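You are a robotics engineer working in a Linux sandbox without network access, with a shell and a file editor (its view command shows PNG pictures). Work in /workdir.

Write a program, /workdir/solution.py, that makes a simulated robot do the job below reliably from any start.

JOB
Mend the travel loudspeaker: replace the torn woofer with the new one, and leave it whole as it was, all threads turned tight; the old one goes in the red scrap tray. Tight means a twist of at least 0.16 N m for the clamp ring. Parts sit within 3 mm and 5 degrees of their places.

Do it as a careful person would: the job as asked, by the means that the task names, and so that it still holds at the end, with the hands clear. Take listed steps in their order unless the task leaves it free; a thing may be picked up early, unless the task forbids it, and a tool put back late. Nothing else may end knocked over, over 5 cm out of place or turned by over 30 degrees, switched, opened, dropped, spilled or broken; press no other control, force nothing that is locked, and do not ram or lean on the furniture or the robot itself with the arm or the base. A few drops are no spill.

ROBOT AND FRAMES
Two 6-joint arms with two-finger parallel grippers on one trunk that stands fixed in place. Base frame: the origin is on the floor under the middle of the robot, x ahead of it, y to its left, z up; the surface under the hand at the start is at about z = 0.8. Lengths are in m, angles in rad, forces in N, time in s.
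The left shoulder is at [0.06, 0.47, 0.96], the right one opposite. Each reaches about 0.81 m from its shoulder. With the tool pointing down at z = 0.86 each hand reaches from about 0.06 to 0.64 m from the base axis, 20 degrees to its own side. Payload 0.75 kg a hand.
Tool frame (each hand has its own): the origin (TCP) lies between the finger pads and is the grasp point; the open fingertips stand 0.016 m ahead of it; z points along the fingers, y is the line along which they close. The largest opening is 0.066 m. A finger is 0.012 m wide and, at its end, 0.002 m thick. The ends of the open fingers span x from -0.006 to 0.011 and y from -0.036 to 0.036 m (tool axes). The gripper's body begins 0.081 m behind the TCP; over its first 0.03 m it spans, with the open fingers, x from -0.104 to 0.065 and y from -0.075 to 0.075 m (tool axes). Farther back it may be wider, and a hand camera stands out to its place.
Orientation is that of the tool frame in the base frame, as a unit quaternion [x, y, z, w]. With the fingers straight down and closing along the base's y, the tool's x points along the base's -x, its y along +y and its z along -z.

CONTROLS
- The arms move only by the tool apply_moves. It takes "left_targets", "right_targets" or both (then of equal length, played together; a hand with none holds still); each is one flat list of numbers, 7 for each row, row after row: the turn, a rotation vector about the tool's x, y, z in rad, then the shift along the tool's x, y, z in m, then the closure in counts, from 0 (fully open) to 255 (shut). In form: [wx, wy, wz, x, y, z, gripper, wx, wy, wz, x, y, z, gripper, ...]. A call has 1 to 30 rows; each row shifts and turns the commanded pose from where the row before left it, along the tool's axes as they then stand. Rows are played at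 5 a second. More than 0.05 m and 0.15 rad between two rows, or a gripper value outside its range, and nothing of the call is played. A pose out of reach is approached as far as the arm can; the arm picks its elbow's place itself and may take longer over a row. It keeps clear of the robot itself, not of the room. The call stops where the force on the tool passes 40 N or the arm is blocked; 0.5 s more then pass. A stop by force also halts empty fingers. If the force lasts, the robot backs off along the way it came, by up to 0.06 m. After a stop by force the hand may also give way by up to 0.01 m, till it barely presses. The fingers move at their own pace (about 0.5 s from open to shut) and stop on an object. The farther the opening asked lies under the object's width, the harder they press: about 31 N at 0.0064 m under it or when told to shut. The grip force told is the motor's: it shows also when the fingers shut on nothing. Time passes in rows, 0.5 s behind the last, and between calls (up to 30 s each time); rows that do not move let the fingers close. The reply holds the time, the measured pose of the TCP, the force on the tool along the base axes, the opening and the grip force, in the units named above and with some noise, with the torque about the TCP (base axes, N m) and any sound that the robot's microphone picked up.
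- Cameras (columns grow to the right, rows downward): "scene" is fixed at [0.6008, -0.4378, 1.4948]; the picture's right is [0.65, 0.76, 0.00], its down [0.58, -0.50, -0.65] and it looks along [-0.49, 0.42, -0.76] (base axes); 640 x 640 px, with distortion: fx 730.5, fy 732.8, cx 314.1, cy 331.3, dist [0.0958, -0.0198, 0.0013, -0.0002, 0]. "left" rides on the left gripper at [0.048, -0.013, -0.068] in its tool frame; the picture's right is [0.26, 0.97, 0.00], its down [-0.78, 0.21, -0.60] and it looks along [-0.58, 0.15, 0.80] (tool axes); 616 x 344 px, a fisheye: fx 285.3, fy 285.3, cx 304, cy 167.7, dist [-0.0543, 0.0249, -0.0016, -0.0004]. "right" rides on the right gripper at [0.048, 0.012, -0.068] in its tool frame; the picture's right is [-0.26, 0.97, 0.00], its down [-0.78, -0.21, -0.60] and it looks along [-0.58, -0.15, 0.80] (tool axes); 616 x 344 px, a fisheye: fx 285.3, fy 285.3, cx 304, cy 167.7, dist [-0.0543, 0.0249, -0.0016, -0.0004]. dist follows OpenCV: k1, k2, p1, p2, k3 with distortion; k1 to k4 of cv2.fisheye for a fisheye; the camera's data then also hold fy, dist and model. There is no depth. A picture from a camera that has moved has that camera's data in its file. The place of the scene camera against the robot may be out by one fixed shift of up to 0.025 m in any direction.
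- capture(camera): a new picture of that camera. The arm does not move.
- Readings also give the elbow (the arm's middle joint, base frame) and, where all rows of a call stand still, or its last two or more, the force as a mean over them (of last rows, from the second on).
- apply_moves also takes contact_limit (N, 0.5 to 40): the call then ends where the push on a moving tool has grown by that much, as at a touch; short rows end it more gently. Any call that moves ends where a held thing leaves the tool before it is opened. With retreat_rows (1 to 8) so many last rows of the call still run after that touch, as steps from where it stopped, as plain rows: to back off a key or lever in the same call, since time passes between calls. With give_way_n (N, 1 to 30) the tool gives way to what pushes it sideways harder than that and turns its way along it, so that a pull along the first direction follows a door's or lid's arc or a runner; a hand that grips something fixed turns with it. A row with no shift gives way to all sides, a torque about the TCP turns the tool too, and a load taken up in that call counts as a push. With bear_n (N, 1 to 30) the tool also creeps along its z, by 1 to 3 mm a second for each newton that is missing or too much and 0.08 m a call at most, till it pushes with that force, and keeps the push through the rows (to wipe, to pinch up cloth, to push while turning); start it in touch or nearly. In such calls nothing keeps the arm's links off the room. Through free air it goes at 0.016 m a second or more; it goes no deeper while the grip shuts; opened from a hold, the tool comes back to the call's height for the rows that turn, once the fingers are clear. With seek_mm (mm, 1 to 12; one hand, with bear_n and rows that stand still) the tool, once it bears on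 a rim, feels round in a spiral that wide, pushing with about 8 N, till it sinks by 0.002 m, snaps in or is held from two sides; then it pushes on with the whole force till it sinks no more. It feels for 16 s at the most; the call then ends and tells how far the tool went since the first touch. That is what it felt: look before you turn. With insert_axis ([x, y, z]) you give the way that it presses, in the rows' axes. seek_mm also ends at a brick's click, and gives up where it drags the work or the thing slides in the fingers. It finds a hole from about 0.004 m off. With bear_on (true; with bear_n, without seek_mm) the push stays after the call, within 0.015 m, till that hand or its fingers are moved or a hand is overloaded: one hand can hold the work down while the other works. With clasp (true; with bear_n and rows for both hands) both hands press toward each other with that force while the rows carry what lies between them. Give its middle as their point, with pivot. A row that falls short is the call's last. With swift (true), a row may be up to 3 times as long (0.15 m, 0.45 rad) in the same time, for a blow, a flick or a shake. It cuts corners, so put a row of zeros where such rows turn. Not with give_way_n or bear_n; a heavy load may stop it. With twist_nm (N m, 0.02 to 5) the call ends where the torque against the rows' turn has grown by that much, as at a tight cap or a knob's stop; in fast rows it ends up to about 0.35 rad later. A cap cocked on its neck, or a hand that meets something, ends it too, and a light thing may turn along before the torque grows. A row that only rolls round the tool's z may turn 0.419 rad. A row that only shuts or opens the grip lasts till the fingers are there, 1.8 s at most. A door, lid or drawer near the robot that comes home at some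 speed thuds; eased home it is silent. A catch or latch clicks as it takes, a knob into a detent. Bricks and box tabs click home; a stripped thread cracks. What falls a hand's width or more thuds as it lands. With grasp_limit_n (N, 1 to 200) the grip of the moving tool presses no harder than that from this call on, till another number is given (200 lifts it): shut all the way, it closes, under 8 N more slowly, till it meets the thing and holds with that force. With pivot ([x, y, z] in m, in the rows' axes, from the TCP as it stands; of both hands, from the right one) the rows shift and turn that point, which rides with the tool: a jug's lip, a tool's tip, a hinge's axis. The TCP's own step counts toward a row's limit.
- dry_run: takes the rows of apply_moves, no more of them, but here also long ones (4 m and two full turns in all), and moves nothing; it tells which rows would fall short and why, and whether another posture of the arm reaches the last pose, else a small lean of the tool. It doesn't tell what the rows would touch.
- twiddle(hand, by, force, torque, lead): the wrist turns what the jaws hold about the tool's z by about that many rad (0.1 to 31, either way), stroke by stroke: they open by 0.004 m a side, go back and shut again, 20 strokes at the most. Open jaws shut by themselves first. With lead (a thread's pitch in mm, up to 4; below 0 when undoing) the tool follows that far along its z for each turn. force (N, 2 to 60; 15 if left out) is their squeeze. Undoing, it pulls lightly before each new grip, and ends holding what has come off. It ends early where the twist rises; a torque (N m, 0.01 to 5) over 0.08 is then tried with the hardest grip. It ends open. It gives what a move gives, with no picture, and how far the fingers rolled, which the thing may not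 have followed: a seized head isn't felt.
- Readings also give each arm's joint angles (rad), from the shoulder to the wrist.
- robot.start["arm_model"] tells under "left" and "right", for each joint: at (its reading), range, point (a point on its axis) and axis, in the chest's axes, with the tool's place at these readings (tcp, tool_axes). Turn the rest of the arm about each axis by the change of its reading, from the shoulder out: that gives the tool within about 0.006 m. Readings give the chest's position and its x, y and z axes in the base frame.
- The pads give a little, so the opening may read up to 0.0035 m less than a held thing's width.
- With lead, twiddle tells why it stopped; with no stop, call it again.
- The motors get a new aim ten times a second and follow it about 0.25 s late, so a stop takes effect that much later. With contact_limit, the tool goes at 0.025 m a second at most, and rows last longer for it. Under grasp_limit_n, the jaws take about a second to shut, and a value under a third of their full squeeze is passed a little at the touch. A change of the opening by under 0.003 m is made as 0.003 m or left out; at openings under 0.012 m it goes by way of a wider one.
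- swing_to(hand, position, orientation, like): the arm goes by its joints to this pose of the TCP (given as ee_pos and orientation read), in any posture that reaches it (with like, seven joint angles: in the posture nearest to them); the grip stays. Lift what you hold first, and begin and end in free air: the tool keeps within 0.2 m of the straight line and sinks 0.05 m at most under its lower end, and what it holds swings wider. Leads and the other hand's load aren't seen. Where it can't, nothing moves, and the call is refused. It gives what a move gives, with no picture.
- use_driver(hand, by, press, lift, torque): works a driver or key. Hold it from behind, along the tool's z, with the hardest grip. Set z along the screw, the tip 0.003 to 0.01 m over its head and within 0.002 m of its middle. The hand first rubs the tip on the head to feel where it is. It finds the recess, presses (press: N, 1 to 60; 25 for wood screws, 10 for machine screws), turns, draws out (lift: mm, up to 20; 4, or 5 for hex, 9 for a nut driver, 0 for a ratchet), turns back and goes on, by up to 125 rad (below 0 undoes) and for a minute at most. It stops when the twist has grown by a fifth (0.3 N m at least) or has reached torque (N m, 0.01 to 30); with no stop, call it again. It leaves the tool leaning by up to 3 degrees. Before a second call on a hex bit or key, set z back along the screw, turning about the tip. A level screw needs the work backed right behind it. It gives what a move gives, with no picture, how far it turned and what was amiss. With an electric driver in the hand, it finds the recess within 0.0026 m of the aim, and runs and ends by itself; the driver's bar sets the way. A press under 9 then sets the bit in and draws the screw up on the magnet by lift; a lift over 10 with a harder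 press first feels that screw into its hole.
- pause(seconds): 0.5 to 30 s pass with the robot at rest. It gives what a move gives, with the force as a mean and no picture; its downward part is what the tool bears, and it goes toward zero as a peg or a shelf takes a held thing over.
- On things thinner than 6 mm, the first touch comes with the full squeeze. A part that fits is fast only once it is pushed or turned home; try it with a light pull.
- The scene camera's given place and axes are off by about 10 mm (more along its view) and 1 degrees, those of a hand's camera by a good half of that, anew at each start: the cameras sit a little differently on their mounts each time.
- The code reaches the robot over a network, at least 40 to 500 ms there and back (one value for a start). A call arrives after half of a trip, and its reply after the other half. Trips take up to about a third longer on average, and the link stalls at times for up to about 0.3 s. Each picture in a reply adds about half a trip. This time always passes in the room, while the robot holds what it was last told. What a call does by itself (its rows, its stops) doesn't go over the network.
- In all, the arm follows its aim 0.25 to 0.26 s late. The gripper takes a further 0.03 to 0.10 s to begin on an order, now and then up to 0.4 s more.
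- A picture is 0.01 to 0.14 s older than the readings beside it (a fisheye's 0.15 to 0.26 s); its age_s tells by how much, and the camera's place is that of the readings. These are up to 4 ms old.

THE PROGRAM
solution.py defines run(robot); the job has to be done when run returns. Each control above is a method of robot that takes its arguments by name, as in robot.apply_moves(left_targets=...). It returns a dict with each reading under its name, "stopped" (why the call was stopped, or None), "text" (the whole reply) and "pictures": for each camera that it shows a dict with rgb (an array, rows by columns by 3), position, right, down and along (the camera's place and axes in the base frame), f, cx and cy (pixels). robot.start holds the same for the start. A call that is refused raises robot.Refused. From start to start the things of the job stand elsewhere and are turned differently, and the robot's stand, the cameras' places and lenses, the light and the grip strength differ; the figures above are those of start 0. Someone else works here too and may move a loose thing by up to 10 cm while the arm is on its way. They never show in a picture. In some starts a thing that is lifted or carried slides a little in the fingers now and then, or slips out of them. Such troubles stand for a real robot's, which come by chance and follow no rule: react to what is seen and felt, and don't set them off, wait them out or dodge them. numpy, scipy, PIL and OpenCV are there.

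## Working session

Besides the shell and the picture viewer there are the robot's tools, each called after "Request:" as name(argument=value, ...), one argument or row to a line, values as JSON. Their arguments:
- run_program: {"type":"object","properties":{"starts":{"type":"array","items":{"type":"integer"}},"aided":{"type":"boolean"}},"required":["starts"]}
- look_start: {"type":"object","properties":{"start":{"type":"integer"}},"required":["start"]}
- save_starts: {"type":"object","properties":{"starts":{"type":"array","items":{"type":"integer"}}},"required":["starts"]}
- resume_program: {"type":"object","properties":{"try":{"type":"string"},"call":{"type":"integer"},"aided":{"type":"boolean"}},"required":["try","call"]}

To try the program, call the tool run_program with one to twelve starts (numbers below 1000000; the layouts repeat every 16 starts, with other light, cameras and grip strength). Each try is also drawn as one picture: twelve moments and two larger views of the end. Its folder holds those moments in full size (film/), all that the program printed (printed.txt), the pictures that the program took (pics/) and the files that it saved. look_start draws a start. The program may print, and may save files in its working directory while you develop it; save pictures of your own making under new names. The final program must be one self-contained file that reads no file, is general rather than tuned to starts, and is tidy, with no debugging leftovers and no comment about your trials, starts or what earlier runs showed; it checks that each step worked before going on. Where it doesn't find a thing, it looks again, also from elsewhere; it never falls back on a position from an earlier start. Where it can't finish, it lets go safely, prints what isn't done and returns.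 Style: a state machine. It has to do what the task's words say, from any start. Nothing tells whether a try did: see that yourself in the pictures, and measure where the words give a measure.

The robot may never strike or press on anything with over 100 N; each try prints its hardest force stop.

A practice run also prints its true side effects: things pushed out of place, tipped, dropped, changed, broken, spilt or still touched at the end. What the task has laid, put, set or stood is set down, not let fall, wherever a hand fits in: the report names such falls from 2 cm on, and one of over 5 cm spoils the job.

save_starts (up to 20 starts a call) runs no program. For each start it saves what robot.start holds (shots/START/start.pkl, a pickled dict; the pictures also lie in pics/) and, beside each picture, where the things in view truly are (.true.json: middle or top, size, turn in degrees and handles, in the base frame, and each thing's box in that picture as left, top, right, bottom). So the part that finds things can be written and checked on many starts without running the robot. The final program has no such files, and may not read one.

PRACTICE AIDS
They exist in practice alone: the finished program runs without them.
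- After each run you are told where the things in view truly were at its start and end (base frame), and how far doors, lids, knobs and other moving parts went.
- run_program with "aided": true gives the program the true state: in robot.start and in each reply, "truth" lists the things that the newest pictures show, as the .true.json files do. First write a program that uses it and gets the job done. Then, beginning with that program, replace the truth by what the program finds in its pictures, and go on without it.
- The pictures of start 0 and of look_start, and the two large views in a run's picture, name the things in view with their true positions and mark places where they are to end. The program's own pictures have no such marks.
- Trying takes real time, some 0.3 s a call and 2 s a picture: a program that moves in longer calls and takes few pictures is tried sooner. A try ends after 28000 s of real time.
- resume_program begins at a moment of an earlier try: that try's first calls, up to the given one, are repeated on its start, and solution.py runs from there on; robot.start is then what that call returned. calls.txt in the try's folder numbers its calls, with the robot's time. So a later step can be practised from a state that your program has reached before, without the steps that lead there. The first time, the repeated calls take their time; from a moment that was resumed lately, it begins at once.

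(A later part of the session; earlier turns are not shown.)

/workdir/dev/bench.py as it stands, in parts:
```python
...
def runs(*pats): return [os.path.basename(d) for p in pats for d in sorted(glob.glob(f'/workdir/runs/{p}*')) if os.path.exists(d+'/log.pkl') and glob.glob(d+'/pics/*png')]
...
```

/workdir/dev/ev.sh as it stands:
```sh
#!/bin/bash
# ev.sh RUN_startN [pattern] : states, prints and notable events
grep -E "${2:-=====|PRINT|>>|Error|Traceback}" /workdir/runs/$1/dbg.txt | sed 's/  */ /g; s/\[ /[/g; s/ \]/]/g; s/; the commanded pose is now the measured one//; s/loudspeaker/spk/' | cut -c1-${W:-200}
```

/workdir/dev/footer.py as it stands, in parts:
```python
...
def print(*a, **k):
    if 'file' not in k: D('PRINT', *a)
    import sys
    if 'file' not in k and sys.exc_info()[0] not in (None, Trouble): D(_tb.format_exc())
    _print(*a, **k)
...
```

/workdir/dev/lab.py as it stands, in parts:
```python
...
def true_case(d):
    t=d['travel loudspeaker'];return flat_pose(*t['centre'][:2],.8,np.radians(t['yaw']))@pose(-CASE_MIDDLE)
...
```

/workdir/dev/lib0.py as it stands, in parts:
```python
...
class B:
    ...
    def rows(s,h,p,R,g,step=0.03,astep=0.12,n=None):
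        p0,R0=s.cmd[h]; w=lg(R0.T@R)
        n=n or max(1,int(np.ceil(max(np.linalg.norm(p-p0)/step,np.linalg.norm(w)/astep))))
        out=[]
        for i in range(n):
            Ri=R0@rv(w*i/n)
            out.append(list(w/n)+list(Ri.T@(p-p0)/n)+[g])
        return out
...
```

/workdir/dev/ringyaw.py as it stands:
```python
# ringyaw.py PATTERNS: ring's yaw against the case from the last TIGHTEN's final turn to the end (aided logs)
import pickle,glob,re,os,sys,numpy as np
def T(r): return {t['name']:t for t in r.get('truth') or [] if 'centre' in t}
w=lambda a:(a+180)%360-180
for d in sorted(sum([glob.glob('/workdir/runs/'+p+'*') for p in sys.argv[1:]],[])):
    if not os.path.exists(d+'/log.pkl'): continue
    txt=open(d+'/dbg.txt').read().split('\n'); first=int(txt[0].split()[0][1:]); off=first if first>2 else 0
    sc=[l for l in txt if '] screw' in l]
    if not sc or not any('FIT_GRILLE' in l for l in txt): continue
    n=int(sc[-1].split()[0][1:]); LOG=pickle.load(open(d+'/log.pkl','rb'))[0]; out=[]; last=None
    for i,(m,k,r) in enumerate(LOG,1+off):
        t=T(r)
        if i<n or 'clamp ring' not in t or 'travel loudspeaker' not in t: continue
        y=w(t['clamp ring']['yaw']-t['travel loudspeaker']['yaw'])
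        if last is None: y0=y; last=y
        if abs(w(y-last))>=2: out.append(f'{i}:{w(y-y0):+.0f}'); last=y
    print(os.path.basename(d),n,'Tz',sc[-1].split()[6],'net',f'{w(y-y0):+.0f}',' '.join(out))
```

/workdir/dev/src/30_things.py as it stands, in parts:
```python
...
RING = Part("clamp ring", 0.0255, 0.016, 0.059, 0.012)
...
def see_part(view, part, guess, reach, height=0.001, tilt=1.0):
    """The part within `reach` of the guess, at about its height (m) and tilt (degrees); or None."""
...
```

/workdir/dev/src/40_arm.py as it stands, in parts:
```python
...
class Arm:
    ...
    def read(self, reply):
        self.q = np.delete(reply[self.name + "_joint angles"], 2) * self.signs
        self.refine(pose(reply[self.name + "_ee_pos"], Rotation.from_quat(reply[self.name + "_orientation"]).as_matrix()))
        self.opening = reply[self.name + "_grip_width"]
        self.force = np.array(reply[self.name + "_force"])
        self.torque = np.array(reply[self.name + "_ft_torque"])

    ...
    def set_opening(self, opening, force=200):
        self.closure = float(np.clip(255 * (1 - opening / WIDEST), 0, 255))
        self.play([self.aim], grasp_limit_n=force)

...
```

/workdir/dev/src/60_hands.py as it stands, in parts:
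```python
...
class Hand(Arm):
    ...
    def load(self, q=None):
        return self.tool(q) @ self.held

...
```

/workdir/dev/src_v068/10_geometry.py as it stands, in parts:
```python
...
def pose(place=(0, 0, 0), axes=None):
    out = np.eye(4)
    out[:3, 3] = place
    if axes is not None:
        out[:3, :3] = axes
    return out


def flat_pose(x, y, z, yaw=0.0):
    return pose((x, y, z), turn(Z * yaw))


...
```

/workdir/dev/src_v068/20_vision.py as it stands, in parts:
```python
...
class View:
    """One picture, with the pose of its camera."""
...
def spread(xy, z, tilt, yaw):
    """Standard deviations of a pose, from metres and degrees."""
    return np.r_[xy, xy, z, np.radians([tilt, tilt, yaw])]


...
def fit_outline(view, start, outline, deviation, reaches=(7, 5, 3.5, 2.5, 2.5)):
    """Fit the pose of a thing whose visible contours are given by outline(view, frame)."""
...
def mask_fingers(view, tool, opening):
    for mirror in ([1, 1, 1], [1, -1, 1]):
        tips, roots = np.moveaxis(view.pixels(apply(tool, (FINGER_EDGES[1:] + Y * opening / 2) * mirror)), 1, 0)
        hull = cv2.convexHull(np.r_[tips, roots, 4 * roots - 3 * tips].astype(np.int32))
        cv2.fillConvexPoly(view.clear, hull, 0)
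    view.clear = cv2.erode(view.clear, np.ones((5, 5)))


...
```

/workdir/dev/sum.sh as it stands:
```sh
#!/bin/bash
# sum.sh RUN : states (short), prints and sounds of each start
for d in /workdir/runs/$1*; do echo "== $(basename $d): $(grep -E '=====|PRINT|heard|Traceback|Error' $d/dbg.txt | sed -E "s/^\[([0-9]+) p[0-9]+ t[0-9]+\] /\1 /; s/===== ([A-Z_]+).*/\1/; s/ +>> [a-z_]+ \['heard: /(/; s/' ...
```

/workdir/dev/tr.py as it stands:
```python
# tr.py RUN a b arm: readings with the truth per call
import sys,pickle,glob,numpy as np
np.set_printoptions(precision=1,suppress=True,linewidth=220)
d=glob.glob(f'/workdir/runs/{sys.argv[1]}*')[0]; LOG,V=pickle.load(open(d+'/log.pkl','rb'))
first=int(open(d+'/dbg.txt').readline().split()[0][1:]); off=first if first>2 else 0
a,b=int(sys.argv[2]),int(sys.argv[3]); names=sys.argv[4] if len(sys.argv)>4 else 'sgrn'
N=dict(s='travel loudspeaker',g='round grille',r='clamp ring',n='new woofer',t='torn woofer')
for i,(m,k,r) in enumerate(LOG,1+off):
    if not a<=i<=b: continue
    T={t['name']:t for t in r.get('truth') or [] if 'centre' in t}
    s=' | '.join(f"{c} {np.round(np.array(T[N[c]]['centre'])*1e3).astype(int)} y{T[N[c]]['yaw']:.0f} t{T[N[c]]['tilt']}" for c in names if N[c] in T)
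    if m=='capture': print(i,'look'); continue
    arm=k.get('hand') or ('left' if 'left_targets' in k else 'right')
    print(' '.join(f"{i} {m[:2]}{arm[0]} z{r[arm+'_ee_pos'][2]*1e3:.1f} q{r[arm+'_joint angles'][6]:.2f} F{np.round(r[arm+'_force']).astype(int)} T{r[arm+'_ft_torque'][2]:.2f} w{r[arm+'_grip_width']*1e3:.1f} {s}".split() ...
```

Request:
run_program(
  starts=[25,30,31,32,33,35,36,39],
  aided=true,
)

```text
start 25: the program ran to its end; ended at 832 s after 430 calls; force stops 0; side effects: none; picture: runs/080_start25/film.png
truly, at the start (base frame, m): travel loudspeaker middle [0.503, 0.066, 0.824], turned -94.0 degrees; new woofer middle [0.41, -0.143, 0.812], turned 23.0 degrees; clamp ring middle [0.505, 0.097, 0.851], turned -94.0 degrees; round grille middle [0.505, 0.097, 0.852], turned -94.0 degrees; torn woofer middle [0.505, 0.097, 0.843], turned -94.0 degrees; red scrap tray top [0.39, 0.19, 0.804], turned -87.0 degrees; scrap tray middle [0.39, 0.19, 0.812], turned -87.0 degrees; bottom cover middle [0.701, -0.05, 0.802], turned -88.0 degrees; fault note middle [0.71, 0.07, 0.802], turned -82.0 degrees
truly, at the end (base frame, m): travel loudspeaker middle [0.486, 0.079, 0.824], turned -100.0 degrees; new woofer middle [0.491, 0.109, 0.843], turned 43.0 degrees; clamp ring middle [0.491, 0.11, 0.851], turned -75.0 degrees; round grille middle [0.491, 0.11, 0.852], turned -100.0 degrees; torn woofer middle [0.391, 0.188, 0.816], turned -60.0 degrees; red scrap tray top [0.39, 0.19, 0.804], turned -87.0 degrees; scrap tray middle [0.39, 0.19, 0.812], turned -87.0 degrees; screw tray middle [0.65, -0.355, 0.804], turned -90.0 degrees; laptop middle [0.713, -0.65, 0.813], turned -90.0 degrees
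truly, parts that move: glue drying box power key slides from 0 (shut) to 2 (open) mm: -0 at the start, -0 to -0 on the way, -0 at the end
The loudspeaker is mended.

start 30: the program ran to its end; ended at 973 s after 497 calls; force stops 0; side effects: ts case on the floor; ts woofer on the floor; ts ring on the floor; picture: runs/080_start30/film.png
truly, at the start (base frame, m): travel loudspeaker middle [0.432, 0.021, 0.824], turned -139.0 degrees; new woofer middle [0.494, -0.106, 0.812], turned -63.0 degrees; clamp ring middle [0.456, 0.042, 0.851], turned -139.0 degrees; round grille middle [0.456, 0.042, 0.852], turned -139.0 degrees; torn woofer middle [0.456, 0.042, 0.843], turned -139.0 degrees; red scrap tray top [0.39, 0.24, 0.804], turned -87.0 degrees; scrap tray middle [0.39, 0.24, 0.812], turned -87.0 degrees
truly, at the end (base frame, m): round grille middle [0.356, 0.158, 0.81], turned 167.0 degrees; torn woofer middle [0.392, 0.24, 0.816], turned -29.0 degrees; red scrap tray top [0.391, 0.24, 0.804], turned -87.0 degrees; scrap tray middle [0.391, 0.24, 0.812], turned -87.0 degrees; screw tray middle [0.65, -0.305, 0.804], turned -90.0 degrees; battery link middle [0.674, -0.339, 0.804], turned -82.0 degrees; laptop middle [0.713, -0.6, 0.813], turned -90.0 degrees; index card middle [0.64, 0.265, 0.801], turned 0.0 degrees; board screw middle [0.664, -0.278, 0.805], turned -50.0 degrees
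truly, parts that move: glue drying box power key slides from 0 (shut) to 2 (open) mm: -0 at the start, -0 to -0 on the way, -0 at the end; laptop lid turns from 0 (shut) to 125 (open) degrees: -0 at the start, -0 to -0 on the way, -0 at the end
turn the clamp ring tight: the loudspeaker is not where it was
slide the speaker within reach: the clamp ring is not where it was
find a thing: the clamp ring is nowhere to be seen
find a thing: the clamp ring is nowhere to be seen
find a thing: the clamp ring is nowhere to be seen
find a thing: the clamp ring is nowhere to be seen
find a thing: the clamp ring is nowhere to be seen
Not done: find a thing; slide the speaker within reach; set the clamp ring on its thread; turn the clamp ring tight; set the grille on; press the grille home; slide the speaker back; check the work.

start 31: the program ran to its end; ended at 787 s after 491 calls; force stops 1, the hardest at 41 N; side effects: none; picture: runs/080_start31/film.png
truly, at the start (base frame, m): travel loudspeaker middle [0.357, -0.253, 0.824], turned -103.0 degrees; new woofer middle [0.253, -0.205, 0.812], turned 77.0 degrees; clamp ring middle [0.364, -0.223, 0.851], turned -103.0 degrees; round grille middle [0.364, -0.223, 0.852], turned -103.0 degrees; torn woofer middle [0.364, -0.223, 0.843], turned -103.0 degrees; red scrap tray top [0.335, 0.01, 0.804], turned -33.0 degrees; screw tray middle [0.55, -0.455, 0.804], turned -90.0 degrees; battery link middle [0.574, -0.489, 0.804], turned -82.0 degrees
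truly, at the end (base frame, m): travel loudspeaker middle [0.355, -0.248, 0.824], turned -107.0 degrees; round grille middle [0.364, -0.219, 0.852], turned -104.0 degrees; torn woofer middle [0.333, 0.012, 0.816], turned -81.0 degrees; red scrap tray top [0.333, 0.01, 0.804], turned -33.0 degrees; screw tray middle [0.55, -0.455, 0.804], turned -90.0 degrees; battery link middle [0.574, -0.489, 0.804], turned -82.0 degrees; right-channel speaker middle [0.652, -0.442, 0.805], turned -90.0 degrees; port board middle [0.682, -0.592, 0.817], turned -90.0 degrees; laptop middle [0.613, -0.75, 0.813], turned -90.0 degrees
truly, parts that move: glue drying box power key slides from 0 (shut) to 2 (open) mm: -0 at the start, -0 to -0 on the way, -0 at the end; glue drying box lid turns from 0 (shut) to 100 (open) degrees: -0 at the start, -0 to -0 on the way, -0 at the end
pull the grille off: the left arm was stopped in row 2 (left hand): the force on the tool passed its limit at 41 N (the readings are from after the stop)
set down what a hand holds: something is in the left hand's way
put the torn woofer in the scrap tray: the scrap tray is not where it was
set the clamp ring on its thread: the clamp ring stands elsewhere than planned for
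The loudspeaker is mended.

start 32: the program ran to its end; ended at 1169 s after 381 calls; force stops 0; side effects: none; picture: runs/080_start32/film.png
truly, at the start (base frame, m): travel loudspeaker middle [0.365, -0.234, 0.824], turned -85.0 degrees; new woofer middle [0.265, -0.139, 0.812], turned -158.0 degrees; clamp ring middle [0.362, -0.203, 0.851], turned -85.0 degrees; round grille middle [0.362, -0.203, 0.852], turned -85.0 degrees; torn woofer middle [0.362, -0.203, 0.843], turned -85.0 degrees; red scrap tray top [0.319, 0.005, 0.804], turned -20.0 degrees; scrap tray middle [0.319, 0.005, 0.812], turned -20.0 degrees; index card middle [0.54, 0.115, 0.801], turned 0.0 degrees; fault note middle [0.61, -0.03, 0.802], turned -82.0 degrees; rubber stamp middle [0.645, 0.085, 0.833], turned -90.0 degrees; bottom cover middle [0.601, -0.15, 0.802], turned -88.0 degrees; screw tray middle [0.55, -0.455, 0.804], turned -90.0 degrees; battery link middle [0.574, -0.489, 0.804], turned -82.0 degrees
truly, at the end (base frame, m): travel loudspeaker middle [0.352, -0.212, 0.824], turned -85.0 degrees; new woofer middle [0.195, -0.1, 0.812], turned -30.0 degrees; clamp ring middle [0.443, -0.166, 0.808], turned -48.0 degrees; round grille middle [0.41, -0.084, 0.81], turned -150.0 degrees; torn woofer middle [0.32, 0.008, 0.816], turned -58.0 degrees; red scrap tray top [0.319, 0.006, 0.804], turned -20.0 degrees; screw tray middle [0.55, -0.455, 0.804], turned -90.0 degrees; battery link middle [0.574, -0.489, 0.804], turned -82.0 degrees; right-channel speaker middle [0.652, -0.442, 0.805], turned -90.0 degrees; port board middle [0.682, -0.592, 0.817], turned -90.0 degrees; laptop middle [0.613, -0.75, 0.813], turned -90.0 degrees
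truly, parts that move: glue drying box power key slides from 0 (shut) to 2 (open) mm: -0 at the start, -0 to -0 on the way, -0 at the end; glue drying box lid turns from 0 (shut) to 100 (open) degrees: -0 at the start, -0 to -0 on the way, -0 at the end
put the new woofer in: the right arm was stopped in row 3 (right hand): the held thing left the tool
stand a fallen part on the bench: the right arm was stopped in row 7 (right hand): the held thing left the tool
stand a fallen part on the bench: the right arm was stopped in row 4 (right hand): the held thing left the tool
find a thing: the new woofer is nowhere to be seen
find a thing: the new woofer is nowhere to be seen
  return _methods._mean(a, axis=axis, dtype=dtype,
  ret = um.true_divide(
solution.py:884: RuntimeWarning: invalid value encountered in cast
  sectors = (np.angle(cells @ [1, 1j]).T * 4 / np.pi).round().astype(int) % 8
stand a fallen part on the bench: no hand can take the new woofer as it lies
stand a fallen part on the bench: no hand can take the new woofer as it lies
stand a fallen part on the bench: no hand can take the new woofer as it lies
stand a fallen part on the bench: no hand can take the new woofer as it lies
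Not done: stand a fallen part on the bench; put the new woofer in; set the clamp ring on its thread; turn the clamp ring tight; set the grille on; press the grille home; check the work.

start 33: the program ran to its end; ended at 613 s after 388 calls; force stops 0; side effects: none; picture: runs/080_start33/film.png
truly, at the start (base frame, m): travel loudspeaker middle [0.316, -0.037, 0.824], turned -57.0 degrees; new woofer middle [0.266, -0.24, 0.812], turned 141.0 degrees; clamp ring middle [0.299, -0.011, 0.851], turned -57.0 degrees; round grille middle [0.299, -0.011, 0.852], turned -57.0 degrees; torn woofer middle [0.299, -0.011, 0.843], turned -57.0 degrees; red scrap tray top [0.29, 0.14, 0.804], turned -87.0 degrees; scrap tray middle [0.29, 0.14, 0.812], turned -87.0 degrees; bottom cover middle [0.601, -0.1, 0.802], turned -88.0 degrees; index card middle [0.54, 0.165, 0.801], turned 0.0 degrees; fault note middle [0.61, 0.02, 0.802], turned -82.0 degrees; screw tray middle [0.55, -0.405, 0.804], turned -90.0 degrees
truly, at the end (base frame, m): travel loudspeaker middle [0.307, -0.032, 0.824], turned -66.0 degrees; new woofer middle [0.295, -0.003, 0.843], turned 119.0 degrees; clamp ring middle [0.294, -0.003, 0.851], turned 9.0 degrees; round grille middle [0.294, -0.003, 0.852], turned -67.0 degrees; torn woofer middle [0.292, 0.137, 0.816], turned -60.0 degrees; red scrap tray top [0.291, 0.139, 0.804], turned -87.0 degrees; screw tray middle [0.55, -0.405, 0.804], turned -90.0 degrees; battery link middle [0.574, -0.439, 0.804], turned -82.0 degrees; right-channel speaker middle [0.652, -0.392, 0.805], turned -90.0 degrees; laptop middle [0.613, -0.7, 0.813], turned -90.0 degrees; port board middle [0.682, -0.542, 0.817], turned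 -90.0 degrees; scrap tray middle [0.291, 0.139, 0.812], turned -87.0 degrees; laptop lid middle [0.611, -0.7, 0.802], turned to -0.0 degrees (shut 0.0, open 125.0); index card middle [0.54, 0.165, 0.801], turned 0.0 degrees
truly, parts that move: laptop lid turns from 0 (shut) to 125 (open) degrees: -0 at the start, -0 to -0 on the way, -0 at the end; glue drying box power key slides from 0 (shut) to 2 (open) mm: -0 at the start, -0 to -0 on the way, -0 at the end
The loudspeaker is mended.

start 35: the program ran to its end; ended at 663 s after 399 calls; force stops 0; side effects: none; picture: runs/080_start35/film.png
truly, at the start (base frame, m): travel loudspeaker middle [0.392, 0.09, 0.824], turned -43.0 degrees; new woofer middle [0.422, -0.028, 0.812], turned -83.0 degrees; clamp ring middle [0.369, 0.111, 0.851], turned -43.0 degrees; round grille middle [0.369, 0.111, 0.852], turned -43.0 degrees; torn woofer middle [0.369, 0.111, 0.843], turned -43.0 degrees; red scrap tray top [0.34, 0.24, 0.804], turned -87.0 degrees; scrap tray middle [0.34, 0.24, 0.812], turned -87.0 degrees; bottom cover middle [0.651, 0.0, 0.802], turned -88.0 degrees; fault note middle [0.66, 0.12, 0.802], turned -82.0 degrees; screw tray middle [0.6, -0.305, 0.804], turned -90.0 degrees; index card middle [0.59, 0.265, 0.801], turned 0.0 degrees
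truly, at the end (base frame, m): travel loudspeaker middle [0.391, 0.088, 0.824], turned -46.0 degrees; new woofer middle [0.37, 0.11, 0.843], turned -160.0 degrees; clamp ring middle [0.37, 0.11, 0.851], turned 58.0 degrees; round grille middle [0.37, 0.11, 0.852], turned -46.0 degrees; torn woofer middle [0.342, 0.239, 0.816], turned -35.0 degrees; red scrap tray top [0.34, 0.24, 0.804], turned -87.0 degrees; scrap tray middle [0.34, 0.24, 0.812], turned -87.0 degrees; screw tray middle [0.6, -0.305, 0.804], turned -90.0 degrees; battery link middle [0.624, -0.339, 0.804], turned -82.0 degrees; laptop middle [0.663, -0.6, 0.813], turned -90.0 degrees; index card middle [0.59, 0.265, 0.801], turned 0.0 degrees; board screw middle [0.614, -0.278, 0.805], turned -50.0 degrees; board screw middle [0.63, -0.282, 0.805], turned 30.0 degrees; board screw middle [0.614, -0.259, 0.805], turned -90.0 degrees; laptop lid middle [0.661, -0.6, 0.802], turned to -0.0 degrees (shut 0.0, open 125.0); board screw middle [0.63, -0.263, 0.805], turned -10.0 degrees
truly, parts that move: laptop lid turns from 0 (shut) to 125 (open) degrees: -0 at the start, -0 to -0 on the way, -0 at the end; glue drying box power key slides from 0 (shut) to 2 (open) mm: -0 at the start, -0 to -0 on the way, -0 at the end
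put the new woofer in: the new woofer is not where it was
The loudspeaker is mended.

start 36: the program ran to its end; ended at 813 s after 430 calls; force stops 0; side effects: none; picture: runs/080_start36/film.png
truly, at the start (base frame, m): travel loudspeaker middle [0.527, 0.093, 0.824], turned -115.0 degrees; new woofer middle [0.39, -0.08, 0.812], turned -119.0 degrees; clamp ring middle [0.54, 0.121, 0.851], turned -115.0 degrees; round grille middle [0.54, 0.121, 0.852], turned -115.0 degrees; torn woofer middle [0.54, 0.121, 0.843], turned -115.0 degrees; red scrap tray top [0.44, 0.24, 0.804], turned -87.0 degrees; scrap tray middle [0.44, 0.24, 0.812], turned -87.0 degrees; index card middle [0.69, 0.265, 0.801], turned 0.0 degrees
truly, at the end (base frame, m): travel loudspeaker middle [0.527, 0.091, 0.824], turned -116.0 degrees; new woofer middle [0.541, 0.119, 0.843], turned -76.0 degrees; clamp ring middle [0.541, 0.119, 0.851], turned -67.0 degrees; round grille middle [0.541, 0.119, 0.852], turned -115.0 degrees; torn woofer middle [0.443, 0.24, 0.816], turned -126.0 degrees; red scrap tray top [0.441, 0.239, 0.804], turned -87.0 degrees; scrap tray middle [0.441, 0.239, 0.812], turned -87.0 degrees
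truly, parts that move: glue drying box power key slides from 0 (shut) to 2 (open) mm: -0 at the start, -0 to -0 on the way, -0 at the end
The loudspeaker is mended.

start 39: the program ran to its end; ended at 724 s after 395 calls; force stops 0; side effects: none; picture: runs/080_start39/film.png
truly, at the start (base frame, m): travel loudspeaker middle [0.281, -0.079, 0.824], turned -51.0 degrees; new woofer middle [0.247, -0.197, 0.812], turned 12.0 degrees; clamp ring middle [0.261, -0.055, 0.851], turned -51.0 degrees; round grille middle [0.261, -0.055, 0.852], turned -51.0 degrees; torn woofer middle [0.261, -0.055, 0.843], turned -51.0 degrees; red scrap tray top [0.29, 0.14, 0.804], turned -87.0 degrees; scrap tray middle [0.29, 0.14, 0.812], turned -87.0 degrees; screw tray middle [0.55, -0.405, 0.804], turned -90.0 degrees; index card middle [0.54, 0.165, 0.801], turned 0.0 degrees; battery link middle [0.574, -0.439, 0.804], turned -82.0 degrees; bottom cover middle [0.601, -0.1, 0.802], turned -88.0 degrees; fault note middle [0.61, 0.02, 0.802], turned -82.0 degrees; right-channel speaker middle [0.652, -0.392, 0.805], turned -90.0 degrees; rubber stamp middle [0.645, 0.135, 0.833], turned -90.0 degrees
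truly, at the end (base frame, m): travel loudspeaker middle [0.28, -0.081, 0.824], turned -56.0 degrees; new woofer middle [0.262, -0.055, 0.843], turned 11.0 degrees; clamp ring middle [0.262, -0.055, 0.851], turned -13.0 degrees; round grille middle [0.262, -0.055, 0.852], turned -115.0 degrees; torn woofer middle [0.291, 0.139, 0.816], turned -119.0 degrees; red scrap tray top [0.29, 0.14, 0.804], turned -87.0 degrees; screw tray middle [0.55, -0.405, 0.804], turned -90.0 degrees; battery link middle [0.574, -0.439, 0.804], turned -82.0 degrees; right-channel speaker middle [0.652, -0.392, 0.805], turned -90.0 degrees; laptop middle [0.613, -0.7, 0.813], turned -90.0 degrees; port board middle [0.682, -0.542, 0.817], turned -90.0 degrees; scrap tray middle [0.29, 0.14, 0.812], turned -87.0 degrees; laptop lid middle [0.611, -0.7, 0.802], turned to -0.0 degrees (shut 0.0, open 125.0); index card middle [0.54, 0.165, 0.801], turned 0.0 degrees
truly, parts that move: laptop lid turns from 0 (shut) to 125 (open) degrees: -0 at the start, -0 to -0 on the way, -0 at the end; glue drying box power key slides from 0 (shut) to 2 (open) mm: -0 at the start, -0 to -0 on the way, -0 at the end
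set the grille on: the grille stands elsewhere than planned for
set the grille on: the grille is not where it was
The loudspeaker is mended.
```

```bash
cd /workdir; dev/sum.sh 080 | cut -c1-900; python3 dev/ringyaw.py 080; grep -h 'after fit' runs/080*/dbg.txt; W=220 dev/ev.sh 080_start30 '=====|PRINT|>>|screw|seat ' | awk '/SEAT_RING/{f=1} f' | head -16
```

```text
== 080_start25: 2 SEARCH 3 CALIBRATE 17 SLIDE 36 PULL_GRILLE 56(pop) 71 UNSCREW 161 SCRAP 184 INSERT 242 SEAT_RING 276 TIGHTEN 376 FIT_GRILLE 410 PRESS_GRILLE 424(snap) 427 CHECK 430 !The loudspeaker is mended. 430 END 
== 080_start30: 2 SEARCH 3 CALIBRATE 17 SEARCH 18 SLIDE 39 PULL_GRILLE 68(pop) 83 UNSCREW 170 SCRAP 194 INSERT 232 SEAT_RING 275 TIGHTEN 330(thud, thud, thud) 334 !turn the clamp ring tight: the loudspeaker is not where it was 338 SEARCH 354 SLIDE 356 !slide the speaker within reach: the clamp ring is not where it was 360 SEARCH 384 !find a thing: the clamp ring is nowhere to be seen 388 SEARCH 411 !find a thing: the clamp ring is nowhere to be seen 415 SEARCH 438 !find a thing: the clamp ring is nowhere to be seen 442 SEARCH 465 !find a thing: the clamp ring is nowhere to be seen 469 SEARCH 492 !find a thing: the clamp ring is nowhere to be seen 497 !Not done: find a thing; slide the speaker within reach; set the clamp ring on its thread; turn the clamp  497 END 
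== 080_start31: 2 SEARCH 3 CALIBRATE 21 SEARCH 22 SLIDE 38 PULL_GRILLE 62(pop) 78 !pull the grille off: the left arm was stopped in row 2 (left hand): the force on the tool passed its limit 83 PUT_DOWN 87 !set down what a hand holds: something is in the left hand's way 91 PUT_DOWN 108 UNSCREW 191 SCRAP 205 !put the torn woofer in the scrap tray: the scrap tray is not where it was 209 PUT_DOWN 219 SEARCH 222 SCRAP 245 INSERT 276 SEAT_RING 278 !set the clamp ring on its thread: the clamp ring stands elsewhere than planned for 282 SEAT_RING 314 TIGHTEN 406 FIT_GRILLE 455 PRESS_GRILLE 468(snap) 471 SLIDE_BACK 487 CHECK 491 !The loudspeaker is mended. 491 END 
== 080_start32: 2 SEARCH 3 CALIBRATE 19 SLIDE 35 PULL_GRILLE 56(pop) 74 UNSCREW 156 SCRAP 179 INSERT 192 !put the new woofer in: the right arm was stopped in row 3 (right hand): the held thing left the tool 199 SEARCH 207 STAND_UP 219 !stand a fallen part on the bench: the right arm was stopped in row 7 (right hand): the held thing left th 226 SEARCH 234 STAND_UP 246 !stand a fallen part on the bench: the right arm was stopped in row 4 (right hand): the held thing left th 254 SEARCH 278 !find a thing: the new woofer is nowhere to be seen 282 SEARCH 326 !find a thing: the new woofer is nowhere to be seen 330 SEARCH 364 STAND_UP 364 !stand a fallen part on the bench: no hand can take the new woofer as it lies 368 STAND_UP 368 !stand a fallen part on the bench: no hand can take the new woofer as it lies 372 STAND_UP 372 !stand a fallen part on the bench: no hand can take the new woofer as i
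== 080_start33: 2 SEARCH 3 CALIBRATE 17 PULL_GRILLE 39(pop) 54 UNSCREW 137 SCRAP 161 INSERT 196 SEAT_RING 235 TIGHTEN 329 FIT_GRILLE 372 PRESS_GRILLE 382(snap) 385 CHECK 388 !The loudspeaker is mended. 388 END 
== 080_start35: 2 SEARCH 3 CALIBRATE 18 PULL_GRILLE 45(pop) 60 UNSCREW 142 SCRAP 165 INSERT 167 !put the new woofer in: the new woofer is not where it was 171 SEARCH 174 INSERT 208 SEAT_RING 243 TIGHTEN 344 FIT_GRILLE 383 PRESS_GRILLE 393(snap) 396 CHECK 399 !The loudspeaker is mended. 399 END 
== 080_start36: 2 SEARCH 3 CALIBRATE 19 SLIDE 37 PULL_GRILLE 64(pop) 80 UNSCREW 162 SCRAP 184 INSERT 227 SEAT_RING 259 TIGHTEN 362 FIT_GRILLE 399 PRESS_GRILLE 408(snap) 411 SLIDE_BACK 427 CHECK 430 !The loudspeaker is mended. 430 END 
== 080_start39: 2 SEARCH 3 CALIBRATE 17 PULL_GRILLE 40(pop) 55 UNSCREW 138 SCRAP 162 INSERT 194 SEAT_RING 230 TIGHTEN 328 FIT_GRILLE 330 !set the grille on: the grille stands elsewhere than planned for 334 FIT_GRILLE 337 !set the grille on: the grille is not where it was 341 SEARCH 348 FIT_GRILLE 379 PRESS_GRILLE 388(snap) 391 CHECK 395 !The loudspeaker is mended. 395 END 
080_start25 371 Tz 0.44 net +0 
080_start31 401 Tz 0.32 net +2 484:+2
080_start33 324 Tz 0.31 net +0 
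080_start35 339 Tz 0.41 net +0 
080_start36 357 Tz 0.26 net +0 
080_start39 323 Tz 0.41 net +0 
[410 p67 t790] after fit ['clamp ring']
[455 p74 t726] after fit ['clamp ring']
[372 p62 t586] after fit ['clamp ring']
[383 p64 t636] after fit ['clamp ring']
[399 p64 t755] after fit ['clamp ring']
[379 p65 t688] after fit ['clamp ring']
[232 p39 t448] ===== SEAT_RING spk [422 39 824] y-136 t0 | grille [392 128 810] y-149 t0 | ring [480 151 808] y16 t0 | torn [392 240 816] y-29 t0 | new [445 60 843] y-86 t0
[247 p43 t478] seat clamp ring [1.6 0.1 30.9] w 0.0492
[251 p44 t482] seat clamp ring [0.6 0. 25.6] w 0.0492
[260 p45 t491] seat clamp ring [0.9 -0.2 14.9] w 0.0498
[266 p46 t496] seat clamp ring [0.1 0.9 12.6] w 0.0498
[271 p47 t501] seat clamp ring [-0.1 -0. 14.1] w 0.0498
[275 p48 t505] ===== TIGHTEN spk [422 38 824] y-136 t0 | grille [392 128 810] y-149 t0 | ring [444 60 856] y118 t0 | torn [392 240 816] y-29 t0 | new [445 60 843] y-86 t0
[293 p50 t537] screw 5.6 Tz 0.03 F 8.7 z 864.0 w 0.049
[311 p52 t572] screw 5.6 Tz 0.04 F 11.8 z 863.2 w 0.05
[328 p54 t604] screw 5.6 Tz 0.01 F 7.5 z 862.5 w 0.0492
[330 p54 t607] >> apply_moves ['heard: thud, thud, thud']
[334 p55 t615] PRINT turn the clamp ring tight: the spk is not where it was
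[338 p55 t619] ===== SEARCH spk [588 254 33] y-8 t166 | grille [356 158 810] y167 t0 | ring [552 259 14] y-26 t166 | torn [392 240 816] y-29 t0 | new [554 259 21] y-33 t166
[354 p62 t652] ===== SLIDE grille [356 158 810] y167 t0 | torn [392 240 816] y-29 t0
[356 p63 t656] PRINT slide the speaker within reach: the clamp ring is not where it was
[360 p63 t660] ===== SEARCH grille [356 158 810] y167 t0 | torn [392 240 816] y-29 t0
```

```bash
cd /workdir; python3 dev/tr.py 080_start30 288 333 srn | cut -c1-150
```

```text
288 apl z867.7 q2.80 F[ 3 -3 1] T-0.02 w50.0 s [422 39 824] y-136 t0 | r [444 60 856] y118 t0 | n [444 61 843] y-85 t0
289 apl z867.6 q2.80 F[ 2 -2 3] T0.02 w49.2 s [422 39 824] y-136 t0 | r [444 60 856] y118 t0 | n [444 61 843] y-85 t0
290 apl z867.6 q2.80 F[-1 1 11] T-0.01 w49.2 s [422 39 824] y-136 t0 | r [444 60 856] y118 t0 | n [444 61 843] y-85 t0
291 look
292 apl z865.9 q-1.01 F[ 1 -1 12] T0.06 w49.0 s [422 39 824] y-136 t0 | r [444 61 855] y-101 t0 | n [444 61 844] y-86 t0
293 apl z865.4 q-2.79 F[-3 2 9] T0.03 w49.0 s [422 39 824] y-136 t0 | r [444 61 854] y156 t0 | n [444 61 843] y-86 t0
294 apl z865.4 q-2.79 F[-3 3 0] T-0.01 w49.0 s [422 39 824] y-136 t0 | r [444 61 854] y156 t0 | n [444 61 844] y-86 t0
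295 apl z865.6 q-2.79 F[-3 3 -1] T-0.02 w53.0 s [422 39 824] y-136 t0 | r [444 61 854] y156 t0 | n [444 61 843] y-86 t0
296 apl z865.8 q-2.79 F[-4 4 0] T0.00 w66.0 s [422 39 824] y-136 t0 | r [444 61 854] y156 t0 | n [444 61 843] y-86 t0
297 apl z883.5 q-2.79 F[ 0 0 -2] T-0.01 w66.0 s [422 39 824] y-136 t0 | r [444 61 854] y156 t0 | n [444 61 843] y-86 t0
298 apl z889.9 q2.79 F[ 3 -3 0] T-0.04 w66.0 s [422 39 824] y-136 t0 | r [444 61 854] y156 t0 | n [444 61 843] y-86 t0
299 look
300 apl z883.2 q2.80 F[ 6 -5 1] T-0.03 w66.0 s [422 39 824] y-136 t0 | r [444 61 854] y156 t0 | n [444 61 843] y-86 t0
301 swl z883.1 q2.80 F[ 6 -7 0] T0.00 w66.0 s [422 39 824] y-136 t0 | r [444 61 854] y156 t0 | n [444 61 843] y-86 t0
302 apl z870.2 q2.79 F[ 2 -2 0] T0.04 w66.0 s [422 39 824] y-136 t0 | r [444 61 854] y156 t0 | n [444 61 843] y-86 t0
303 apl z869.8 q2.79 F[ 2 -3 1] T-0.01 w66.0 s [422 39 824] y-136 t0 | r [444 61 854] y156 t0 | n [444 61 843] y-86 t0
304 apl z867.4 q2.79 F[ 2 -2 0] T0.05 w66.0 s [422 39 824] y-136 t0 | r [444 61 854] y156 t0 | n [444 61 843] y-86 t0
305 apl z867.3 q2.79 F[ 3 -2 0] T-0.01 w66.0 s [422 39 824] y-136 t0 | r [444 61 854] y156 t0 | n [444 61 843] y-86 t0
306 apl z867.3 q2.79 F[ 2 -2 -1] T-0.01 w51.0 s [422 39 824] y-136 t0 | r [444 61 854] y156 t0 | n [444 61 843] y-86 t0
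307 apl z867.3 q2.79 F[ 3 -3 0] T-0.02 w50.2 s [422 39 824] y-136 t0 | r [444 61 854] y156 t0 | n [444 61 844] y-86 t0
308 apl z867.3 q2.79 F[ 2 -3 17] T-0.01 w50.2 s [422 39 824] y-136 t0 | r [444 61 854] y156 t0 | n [444 61 843] y-86 t0
309 look
310 apl z865.4 q-1.01 F[-4 2 10] T0.04 w50.0 s [422 39 824] y-136 t0 | r [444 61 853] y-61 t0 | n [444 61 844] y-86 t0
311 apl z864.2 q-2.80 F[ 2 -2 12] T0.04 w50.0 s [422 39 824] y-136 t0 | r [444 61 853] y-163 t0 | n [444 61 843] y-86 t0
312 apl z864.3 q-2.80 F[-4 3 0] T0.00 w50.0 s [422 39 824] y-136 t0 | r [444 61 853] y-164 t0 | n [444 61 843] y-86 t0
313 apl z864.4 q-2.80 F[-2 4 0] T-0.04 w54.0 s [422 39 824] y-136 t0 | r [444 61 853] y-164 t0 | n [444 61 843] y-86 t0
314 apl z864.6 q-2.80 F[-3 3 -1] T-0.02 w66.0 s [422 39 824] y-136 t0 | r [444 61 853] y-164 t0 | n [444 61 843] y-86 t0
315 apl z882.6 q-2.80 F[-1 0 -2] T-0.01 w66.0 s [422 39 824] y-136 t0 | r [444 61 853] y-164 t0 | n [444 61 843] y-86 t0
316 apl z887.8 q2.79 F[ 2 -2 0] T0.00 w66.0 s [422 39 824] y-136 t0 | r [444 61 853] y-164 t0 | n [444 61 843] y-86 t0
317 look
318 apl z886.7 q2.79 F[ 4 -6 0] T0.01 w66.0 s [422 39 824] y-136 t0 | r [444 61 853] y-164 t0 | n [444 61 843] y-86 t0
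319 swl z886.7 q2.79 F[ 4 -5 1] T-0.02 w66.0 s [422 39 824] y-136 t0 | r [444 61 853] y-164 t0 | n [444 61 843] y-86 t0
320 apl z866.8 q2.79 F[ 1 -1 0] T0.04 w66.0 s [422 39 824] y-136 t0 | r [444 61 853] y-164 t0 | n [444 61 843] y-86 t0
321 apl z866.3 q2.79 F[ 0 -1 0] T0.01 w66.0 s [422 39 824] y-136 t0 | r [444 61 853] y-164 t0 | n [444 61 843] y-86 t0
322 apl z866.3 q2.79 F[ 3 -2 1] T0.02 w66.0 s [422 39 824] y-136 t0 | r [444 61 853] y-164 t0 | n [444 61 843] y-86 t0
323 apl z866.1 q2.79 F[ 3 -3 1] T0.04 w50.4 s [422 39 824] y-136 t0 | r [444 61 853] y-164 t0 | n [444 61 843] y-86 t0
324 apl z866.1 q2.79 F[ 3 -3 1] T0.01 w49.6 s [422 39 824] y-136 t0 | r [444 61 853] y-164 t0 | n [444 61 843] y-86 t0
325 apl z866.2 q2.79 F[-1 0 11] T-0.04 w49.6 s [422 39 824] y-136 t0 | r [444 61 853] y-164 t0 | n [444 61 843] y-86 t0
326 look
327 apl z864.5 q-1.02 F[-3 3 10] T0.06 w49.2 s [422 39 824] y-136 t0 | r [444 61 852] y-23 t0 | n [444 61 844] y-85 t0
328 apl z863.4 q-2.80 F[-1 3 8] T0.01 w49.2 s [422 39 824] y-136 t0 | r [444 61 852] y-126 t0 | n [444 61 843] y-85 t0
329 apl z863.4 q-2.80 F[-3 3 0] T-0.03 w49.2 s [422 39 824] y-136 t0 | r [444 61 852] y-126 t0 | n [444 61 844] y-85 t0
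330 apl z863.9 q-2.80 F[-3 3 -1] T-0.03 w53.2 s [248 176 111] y74 t33 | r [254 142 135] y86 t33 | n [250 143 129] y90 t33
331 apl z863.8 q-2.80 F[ 1 -1 0] T0.02 w66.0 s [588 254 33] y-8 t166 | r [552 259 14] y-26 t166 | n [554 259 21] y-33 t166
332 apl z881.4 q-2.80 F[-1 1 -2] T0.00 w66.0 s [588 254 33] y-8 t166 | r [552 259 14] y-26 t166 | n [554 259 21] y-33 t166
333 apl z888.4 q2.80 F[ 3 -2 0] T0.00 w66.0 s [588 254 33] y-8 t166 | r [552 259 14] y-26 t166 | n [554 259 21] y-33 t166
```

```bash
cd /workdir; cat > dev/kicks.py <<'E'
# kicks.py PATTERNS: every call in which the woofer under the ring spins against the case, by the kind of call
import pickle,glob,os,sys,numpy as np,collections
def T(r): return {t['name']:t for t in r.get('truth') or [] if 'centre' in t}
w=lambda a:(a+180)%360-180
c=lambda t,n:np.array(t[n]['centre'])*1e3
R,S='clamp ring','travel loudspeaker'; N=collections.Counter(); K=collections.defaultdict(list)
for d in sorted(sum([glob.glob('/workdir/runs/'+p+'*') for p in sys.argv[1:]],[])):
    if not os.path.exists(d+'/log.pkl'): continue
    LOG=[x for x in pickle.load(open(d+'/log.pkl','rb'))[0]]; W={}; lim={'left':200,'right':200}; F={}
    for i in range(1,len(LOG)):
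        m,k,r=LOG[i]; t0,t1=T(LOG[i-1][2]),T(r)
        if m=='capture': continue
        arm=k.get('hand') or ('left' if 'left_targets' in k else 'right'); w0=W.get(arm,66); w1=W[arm]=r[arm+'_grip_width']*1e3
        l0=lim[arm]; lim[arm]=k.get('grasp_limit_n',l0); f0=F.get(arm,np.zeros(3)); F[arm]=np.array(r[arm+'_force'])
        if not all(x in t0 and x in t1 for x in (R,S)) or not 850<c(t0,R)[2]<857: continue
        n=[x for x in ('new woofer','torn woofer') if x in t0 and x in t1 and np.linalg.norm((c(t0,x)-c(t0,R))[:2])<4]
        if not n or np.linalg.norm(np.array(r[arm+'_ee_pos'])*1e3-c(t0,R))>30: continue
        if 'round grille' in t0 and np.linalg.norm((c(t0,'round grille')-c(t0,R))[:2])<20: continue
        n=n[0]; rows=np.reshape(k.get(arm+'_targets',[0]*7),(-1,7)); roll=abs(rows[:,2].sum())
        kind=('open1' if w0<52<w1 else 'open2' if 52<w0<w1-3 else 'close' if w1<52<w0 else 'free' if w1>52 else 'squeeze' if lim[arm]>l0 else 'weaken' if lim[arm]<l0 else 'turn' if roll>.03 else 'push')
        if kind=='open1': kind+=('flat' if w0<49.6 else 'corner')+('soft' if l0<10 else 'hard')
        spin=w(t1[n]['yaw']-t0[n]['yaw']-t1[S]['yaw']+t0[S]['yaw']); moved=np.linalg.norm(c(t1,S)-c(t0,S))
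        key=(n[:3],kind); N[key]+=1
        if abs(spin)>=3 and (kind!='turn' or c(t1,R)[2]>851.5) or moved>6 and kind!='turn': K[key].append(f"{os.path.basename(d).replace('_start','/')}@{i+1} z{c(t0,R)[2]-850:.0f} s{spin:.0f} m{moved:.0f} f{np.hypot(*f0[:2]):.0f}")
for key in sorted(N): print(key,len(K[key]),'/',N[key],'; '.join(K[key][:14]))
E
python3 dev/kicks.py 049 05 06 077 079 080
```

```text
('new', 'close') 4 / 260 050/3@276 z4 s23 m1 f2; 062/15@381 z4 s60 m9 f1; 062/9@370 z2 s16 m1 f4; 067/19@279 z3 s-47 m8 f1
('new', 'free') 0 / 1287 
('new', 'open1cornerhard') 2 / 120 061/7@227 z3 s20 m0 f1; 068/27@326 z1 s-12 m0 f3
('new', 'open1flathard') 3 / 122 062/15@364 z4 s59 m4 f0; 080/30@330 z2 s-35 m747 f4; 080/33@290 z2 s-15 m10 f1
('new', 'open2') 0 / 257 
('new', 'push') 4 / 549 064/14@44 z6 s10 m1 f4; 064/14@79 z6 s-7 m16 f5; 066/14@123 z6 s21 m2 f1; 066/14@384 z6 s-7 m1 f5
('new', 'squeeze') 1 / 260 068/25@312 z6 s-9 m1 f2
('new', 'turn') 8 / 715 062/0@279 z6 s-11 m2 f1; 062/0@306 z6 s-3 m0 f1; 062/0@327 z6 s-5 m1 f2; 062/0@392 z6 s-3 m0 f0; 062/0@396 z5 s-3 m0 f0; 062/0@519 z5 s-4 m1 f2; 062/0@588 z5 s-3 m0 f3; 065/14@136 z6 s16 m2 f7
('tor', 'close') 1 / 225 057/0@126 z4 s16 m0 f1
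('tor', 'free') 0 / 882 
('tor', 'open1cornerhard') 0 / 67 
('tor', 'open1flathard') 0 / 102 
('tor', 'open2') 0 / 169 
('tor', 'push') 0 / 449 
('tor', 'squeeze') 0 / 225 
('tor', 'turn') 1 / 674 051/6@144 z3 s21 m48 f2
```

```bash
cd /workdir; cat > /tmp/woff.py <<'E'
exec(open('/workdir/dev/bench.py').read())
def lazy_run(name,want):
    d=glob.glob(f'/workdir/runs/{name}*')[0]
    LOG,V=pickle.load(open(d+'/log.pkl','rb'))
    caps=[(i,r['pictures'][k['camera']]) for i,(m,k,r) in enumerate(LOG,1) if m=='capture']
    files=sorted(glob.glob(d+'/pics/*.png'),key=lambda f:(int(os.path.basename(f).split('_')[0]),f))[-len(caps):]
    for pic,name,frame,tool,opening,truth in V:
        if not want(truth,opening,tool): continue
        p=dict(caps[pic-1][1]);p['rgb']=cv2.imread(files[pic-1])[...,::-1]
        v=View(p,frame); mask_fingers(v,tool,opening)
        yield caps[pic-1][0],v,truth
def want(T,opening,tool):
    if opening<0.06 or not all(k in T for k in ('travel loudspeaker','clamp ring','new woofer')): return False
    ring,new=(np.array(T[k]['centre']) for k in('clamp ring','new woofer'))
    if 'round grille' in T and np.hypot(*(np.array(T['round grille']['centre'])-ring)[:2])<0.04: return False
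    return np.hypot(*(ring-new)[:2])<0.004 and ring[2]<0.8565 and T['clamp ring']['tilt']<2 and np.linalg.norm(tool[:3,3]-ring)<0.05
out={}
for run in runs(*sys.argv[1:]):
    rows=[]
    for call,v,T in lazy_run(run,want):
        ring=np.array(T['clamp ring']['centre']); z={856:.8636,851:.859}.get(int(round(ring[2]*1e3)),ring[2]+.008)
        seen=see_part(v,RING,flat_pose(*ring[:2],z),0.012,0.003,1)
        if not seen: continue
        top=seen.frame; guess=top@pose(-Z*(z-.856))
        c=fit_outline(v,guess,new_outline,spread(0.003,0.00003,0.05,1))
        if not c or c.share<0.6: continue
        off=(true_case(T)[:3,:3].T@(c.frame[:3,3]-guess[:3,3]))[:2]*1e3
        rows.append((call,z,*off,T['new woofer']['yaw']-T['travel loudspeaker']['yaw']))
    out[run]=np.array(rows); print(run,' '.join(f'{int(r[0])}:{r[2]:.1f},{r[3]:.1f}' for r in rows[:9]),flush=True)
pickle.dump(out,open('/tmp/woff.pkl','wb'))
E
timeout 560 python3 /tmp/woff.py 067 068 076 077 080
```

```text
067_start0 246:-0.5,0.5 254:-0.5,0.3 271:-0.4,0.5 287:-0.4,0.4 304:-0.4,0.3 320:-0.2,0.4 340:-0.3,0.4
067_start13 361:0.1,0.9 368:0.0,0.5 386:0.0,0.6 406:-0.1,0.5 426:-0.2,0.3 442:0.1,0.5 462:0.1,0.6
067_start14 254:0.3,0.3 262:0.2,0.4 281:0.3,0.4 298:0.4,0.3 316:0.4,0.2 333:0.4,0.2 356:0.3,0.2
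067_start15 248:-0.4,0.9 256:-0.4,0.3 273:-0.5,0.4 292:-0.4,0.1 309:-0.3,0.1 326:-0.5,0.5 350:-0.4,0.4
067_start17 229:-0.4,0.5 237:-0.4,0.4 254:-0.4,0.6 271:-0.4,0.4 289:-0.4,0.4 306:-0.3,0.3 325:-0.4,0.3
067_start19 231:0.7,-0.2 238:0.6,-0.2 255:0.8,-0.2 272:0.6,-0.2 290:0.3,0.2 307:0.3,0.0 327:0.4,0.0
068_start18 256:-0.3,-0.3 263:-0.2,-0.2 280:-0.0,-0.1 297:0.1,-0.1 316:0.1,-0.1 338:0.0,-0.1 359:-0.1,-0.2
068_start20 266:0.4,0.2 274:0.2,0.2 290:0.4,0.3 306:0.4,0.1 323:0.3,-0.1 343:0.4,0.2 361:0.3,0.2
068_start21 230:-0.3,0.6 238:-0.4,0.4 257:-0.4,0.4 274:-0.4,0.4 291:-0.4,0.4 308:-0.2,0.5 326:-0.2,0.5
068_start22 
068_start23 236:0.2,0.7 243:0.1,0.6 260:0.2,0.7 284:0.1,0.5 300:0.1,0.3 317:0.1,0.5 336:0.2,0.5
068_start24 230:0.1,0.7 237:-0.1,0.6 254:0.1,0.6 270:-0.1,0.5 290:0.0,0.4 309:0.2,0.4 329:0.2,0.5
068_start25 297:0.3,0.5 305:0.1,0.7 322:0.1,-0.4 340:-0.0,-0.5 361:-0.1,-0.6 378:-0.0,-0.5 399:-0.0,-0.5
068_start26 228:-0.4,0.6 236:-0.5,0.3 252:-0.5,0.4 268:-0.3,0.3 285:-0.2,0.1 301:-0.4,0.5 323:-0.4,0.5
068_start27 234:0.5,0.4 241:0.4,0.1 258:0.6,0.3 275:0.4,0.1 292:0.2,0.0 310:0.5,0.1 329:0.5,0.0
068_start28 230:0.4,0.0 238:0.4,0.0 255:0.6,0.2 273:0.4,0.0 290:0.3,-0.0 307:0.4,-0.1 325:0.4,-0.0
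076_start1 243:0.0,2.3 257:0.3,2.3 321:0.6,0.2 323:0.8,0.1 382:0.0,0.1 384:0.2,0.0 440:-0.2,-0.0 442:-0.1,-0.1 503:-0.2,-0.0
076_start12 243:0.0,2.3 257:0.3,2.3 321:0.6,0.2 323:0.8,0.1 382:0.0,0.1 384:0.2,0.0 440:-0.2,-0.0 442:-0.1,-0.1 503:-0.2,-0.0
076_start2 308:-0.1,0.7 310:-0.2,0.7 369:-0.1,-0.3 371:-0.2,-0.1 450:-0.1,-0.7 452:-0.2,-0.6 508:-0.1,-0.4 510:-0.2,-0.4 578:-0.2,-0.3
076_start3 
076_start5 234:0.2,0.6 236:0.4,0.7 305:-0.1,0.2 307:0.1,0.3 365:0.2,0.2 367:0.4,0.3 434:-0.0,0.3 436:0.3,0.3 494:0.1,0.2
076_start6 245:-0.4,0.5 247:-0.4,0.6
077_start18 256:-0.4,1.0 264:-0.5,0.3 284:-0.5,0.3 301:-0.3,0.1 318:-0.4,0.0 336:-0.5,0.5 357:-0.4,0.5
077_start22 265:-0.6,0.2 272:-0.6,-0.1 289:-0.5,0.1 307:-0.6,-0.1 324:-0.5,-0.1 342:-0.5,0.3 363:-0.5,0.3
077_start25 293:0.1,0.5 301:-0.0,0.7 318:0.1,0.7 336:-0.1,0.5 354:-0.3,0.4 371:-0.2,0.5 395:-0.2,0.4
077_start29 266:0.1,0.6 274:0.1,0.4 292:0.1,0.6 310:-0.1,0.3 327:-0.1,0.3 343:0.0,0.5 361:0.0,0.5
080_start25 276:0.7,0.2 284:0.5,0.4 300:0.7,0.5 317:0.6,0.2 337:0.4,0.0 355:0.7,0.2 376:0.6,0.1
080_start30 275:-0.5,0.1 282:-0.6,0.1 299:-0.5,0.3 317:-0.5,-0.0
080_start31 314:-0.5,0.2 321:-0.5,0.1 338:-0.6,0.2 355:-0.5,0.1 371:-0.3,0.1 388:-0.3,0.2 406:-0.4,0.2
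080_start32 
080_start33 235:-0.5,0.3 243:-0.5,0.1 260:-0.6,0.2 277:-0.6,0.1 294:0.0,0.1 312:0.3,0.3 329:0.3,0.3
080_start35 243:0.6,0.0 251:0.5,0.1 268:0.6,0.1 286:0.5,0.1 304:0.4,0.1 321:0.5,0.0 344:0.5,-0.1
080_start36 259:0.2,0.7 266:0.2,0.6 285:0.3,0.7 301:0.3,0.6 317:0.4,0.4 338:0.4,0.4 362:0.4,0.4
080_start39 230:-0.6,0.1 238:-0.8,0.0 255:-0.7,0.1 271:-0.7,0.0 288:-0.7,-0.0 304:-0.7,-0.0 328:-0.7,-0.0
```

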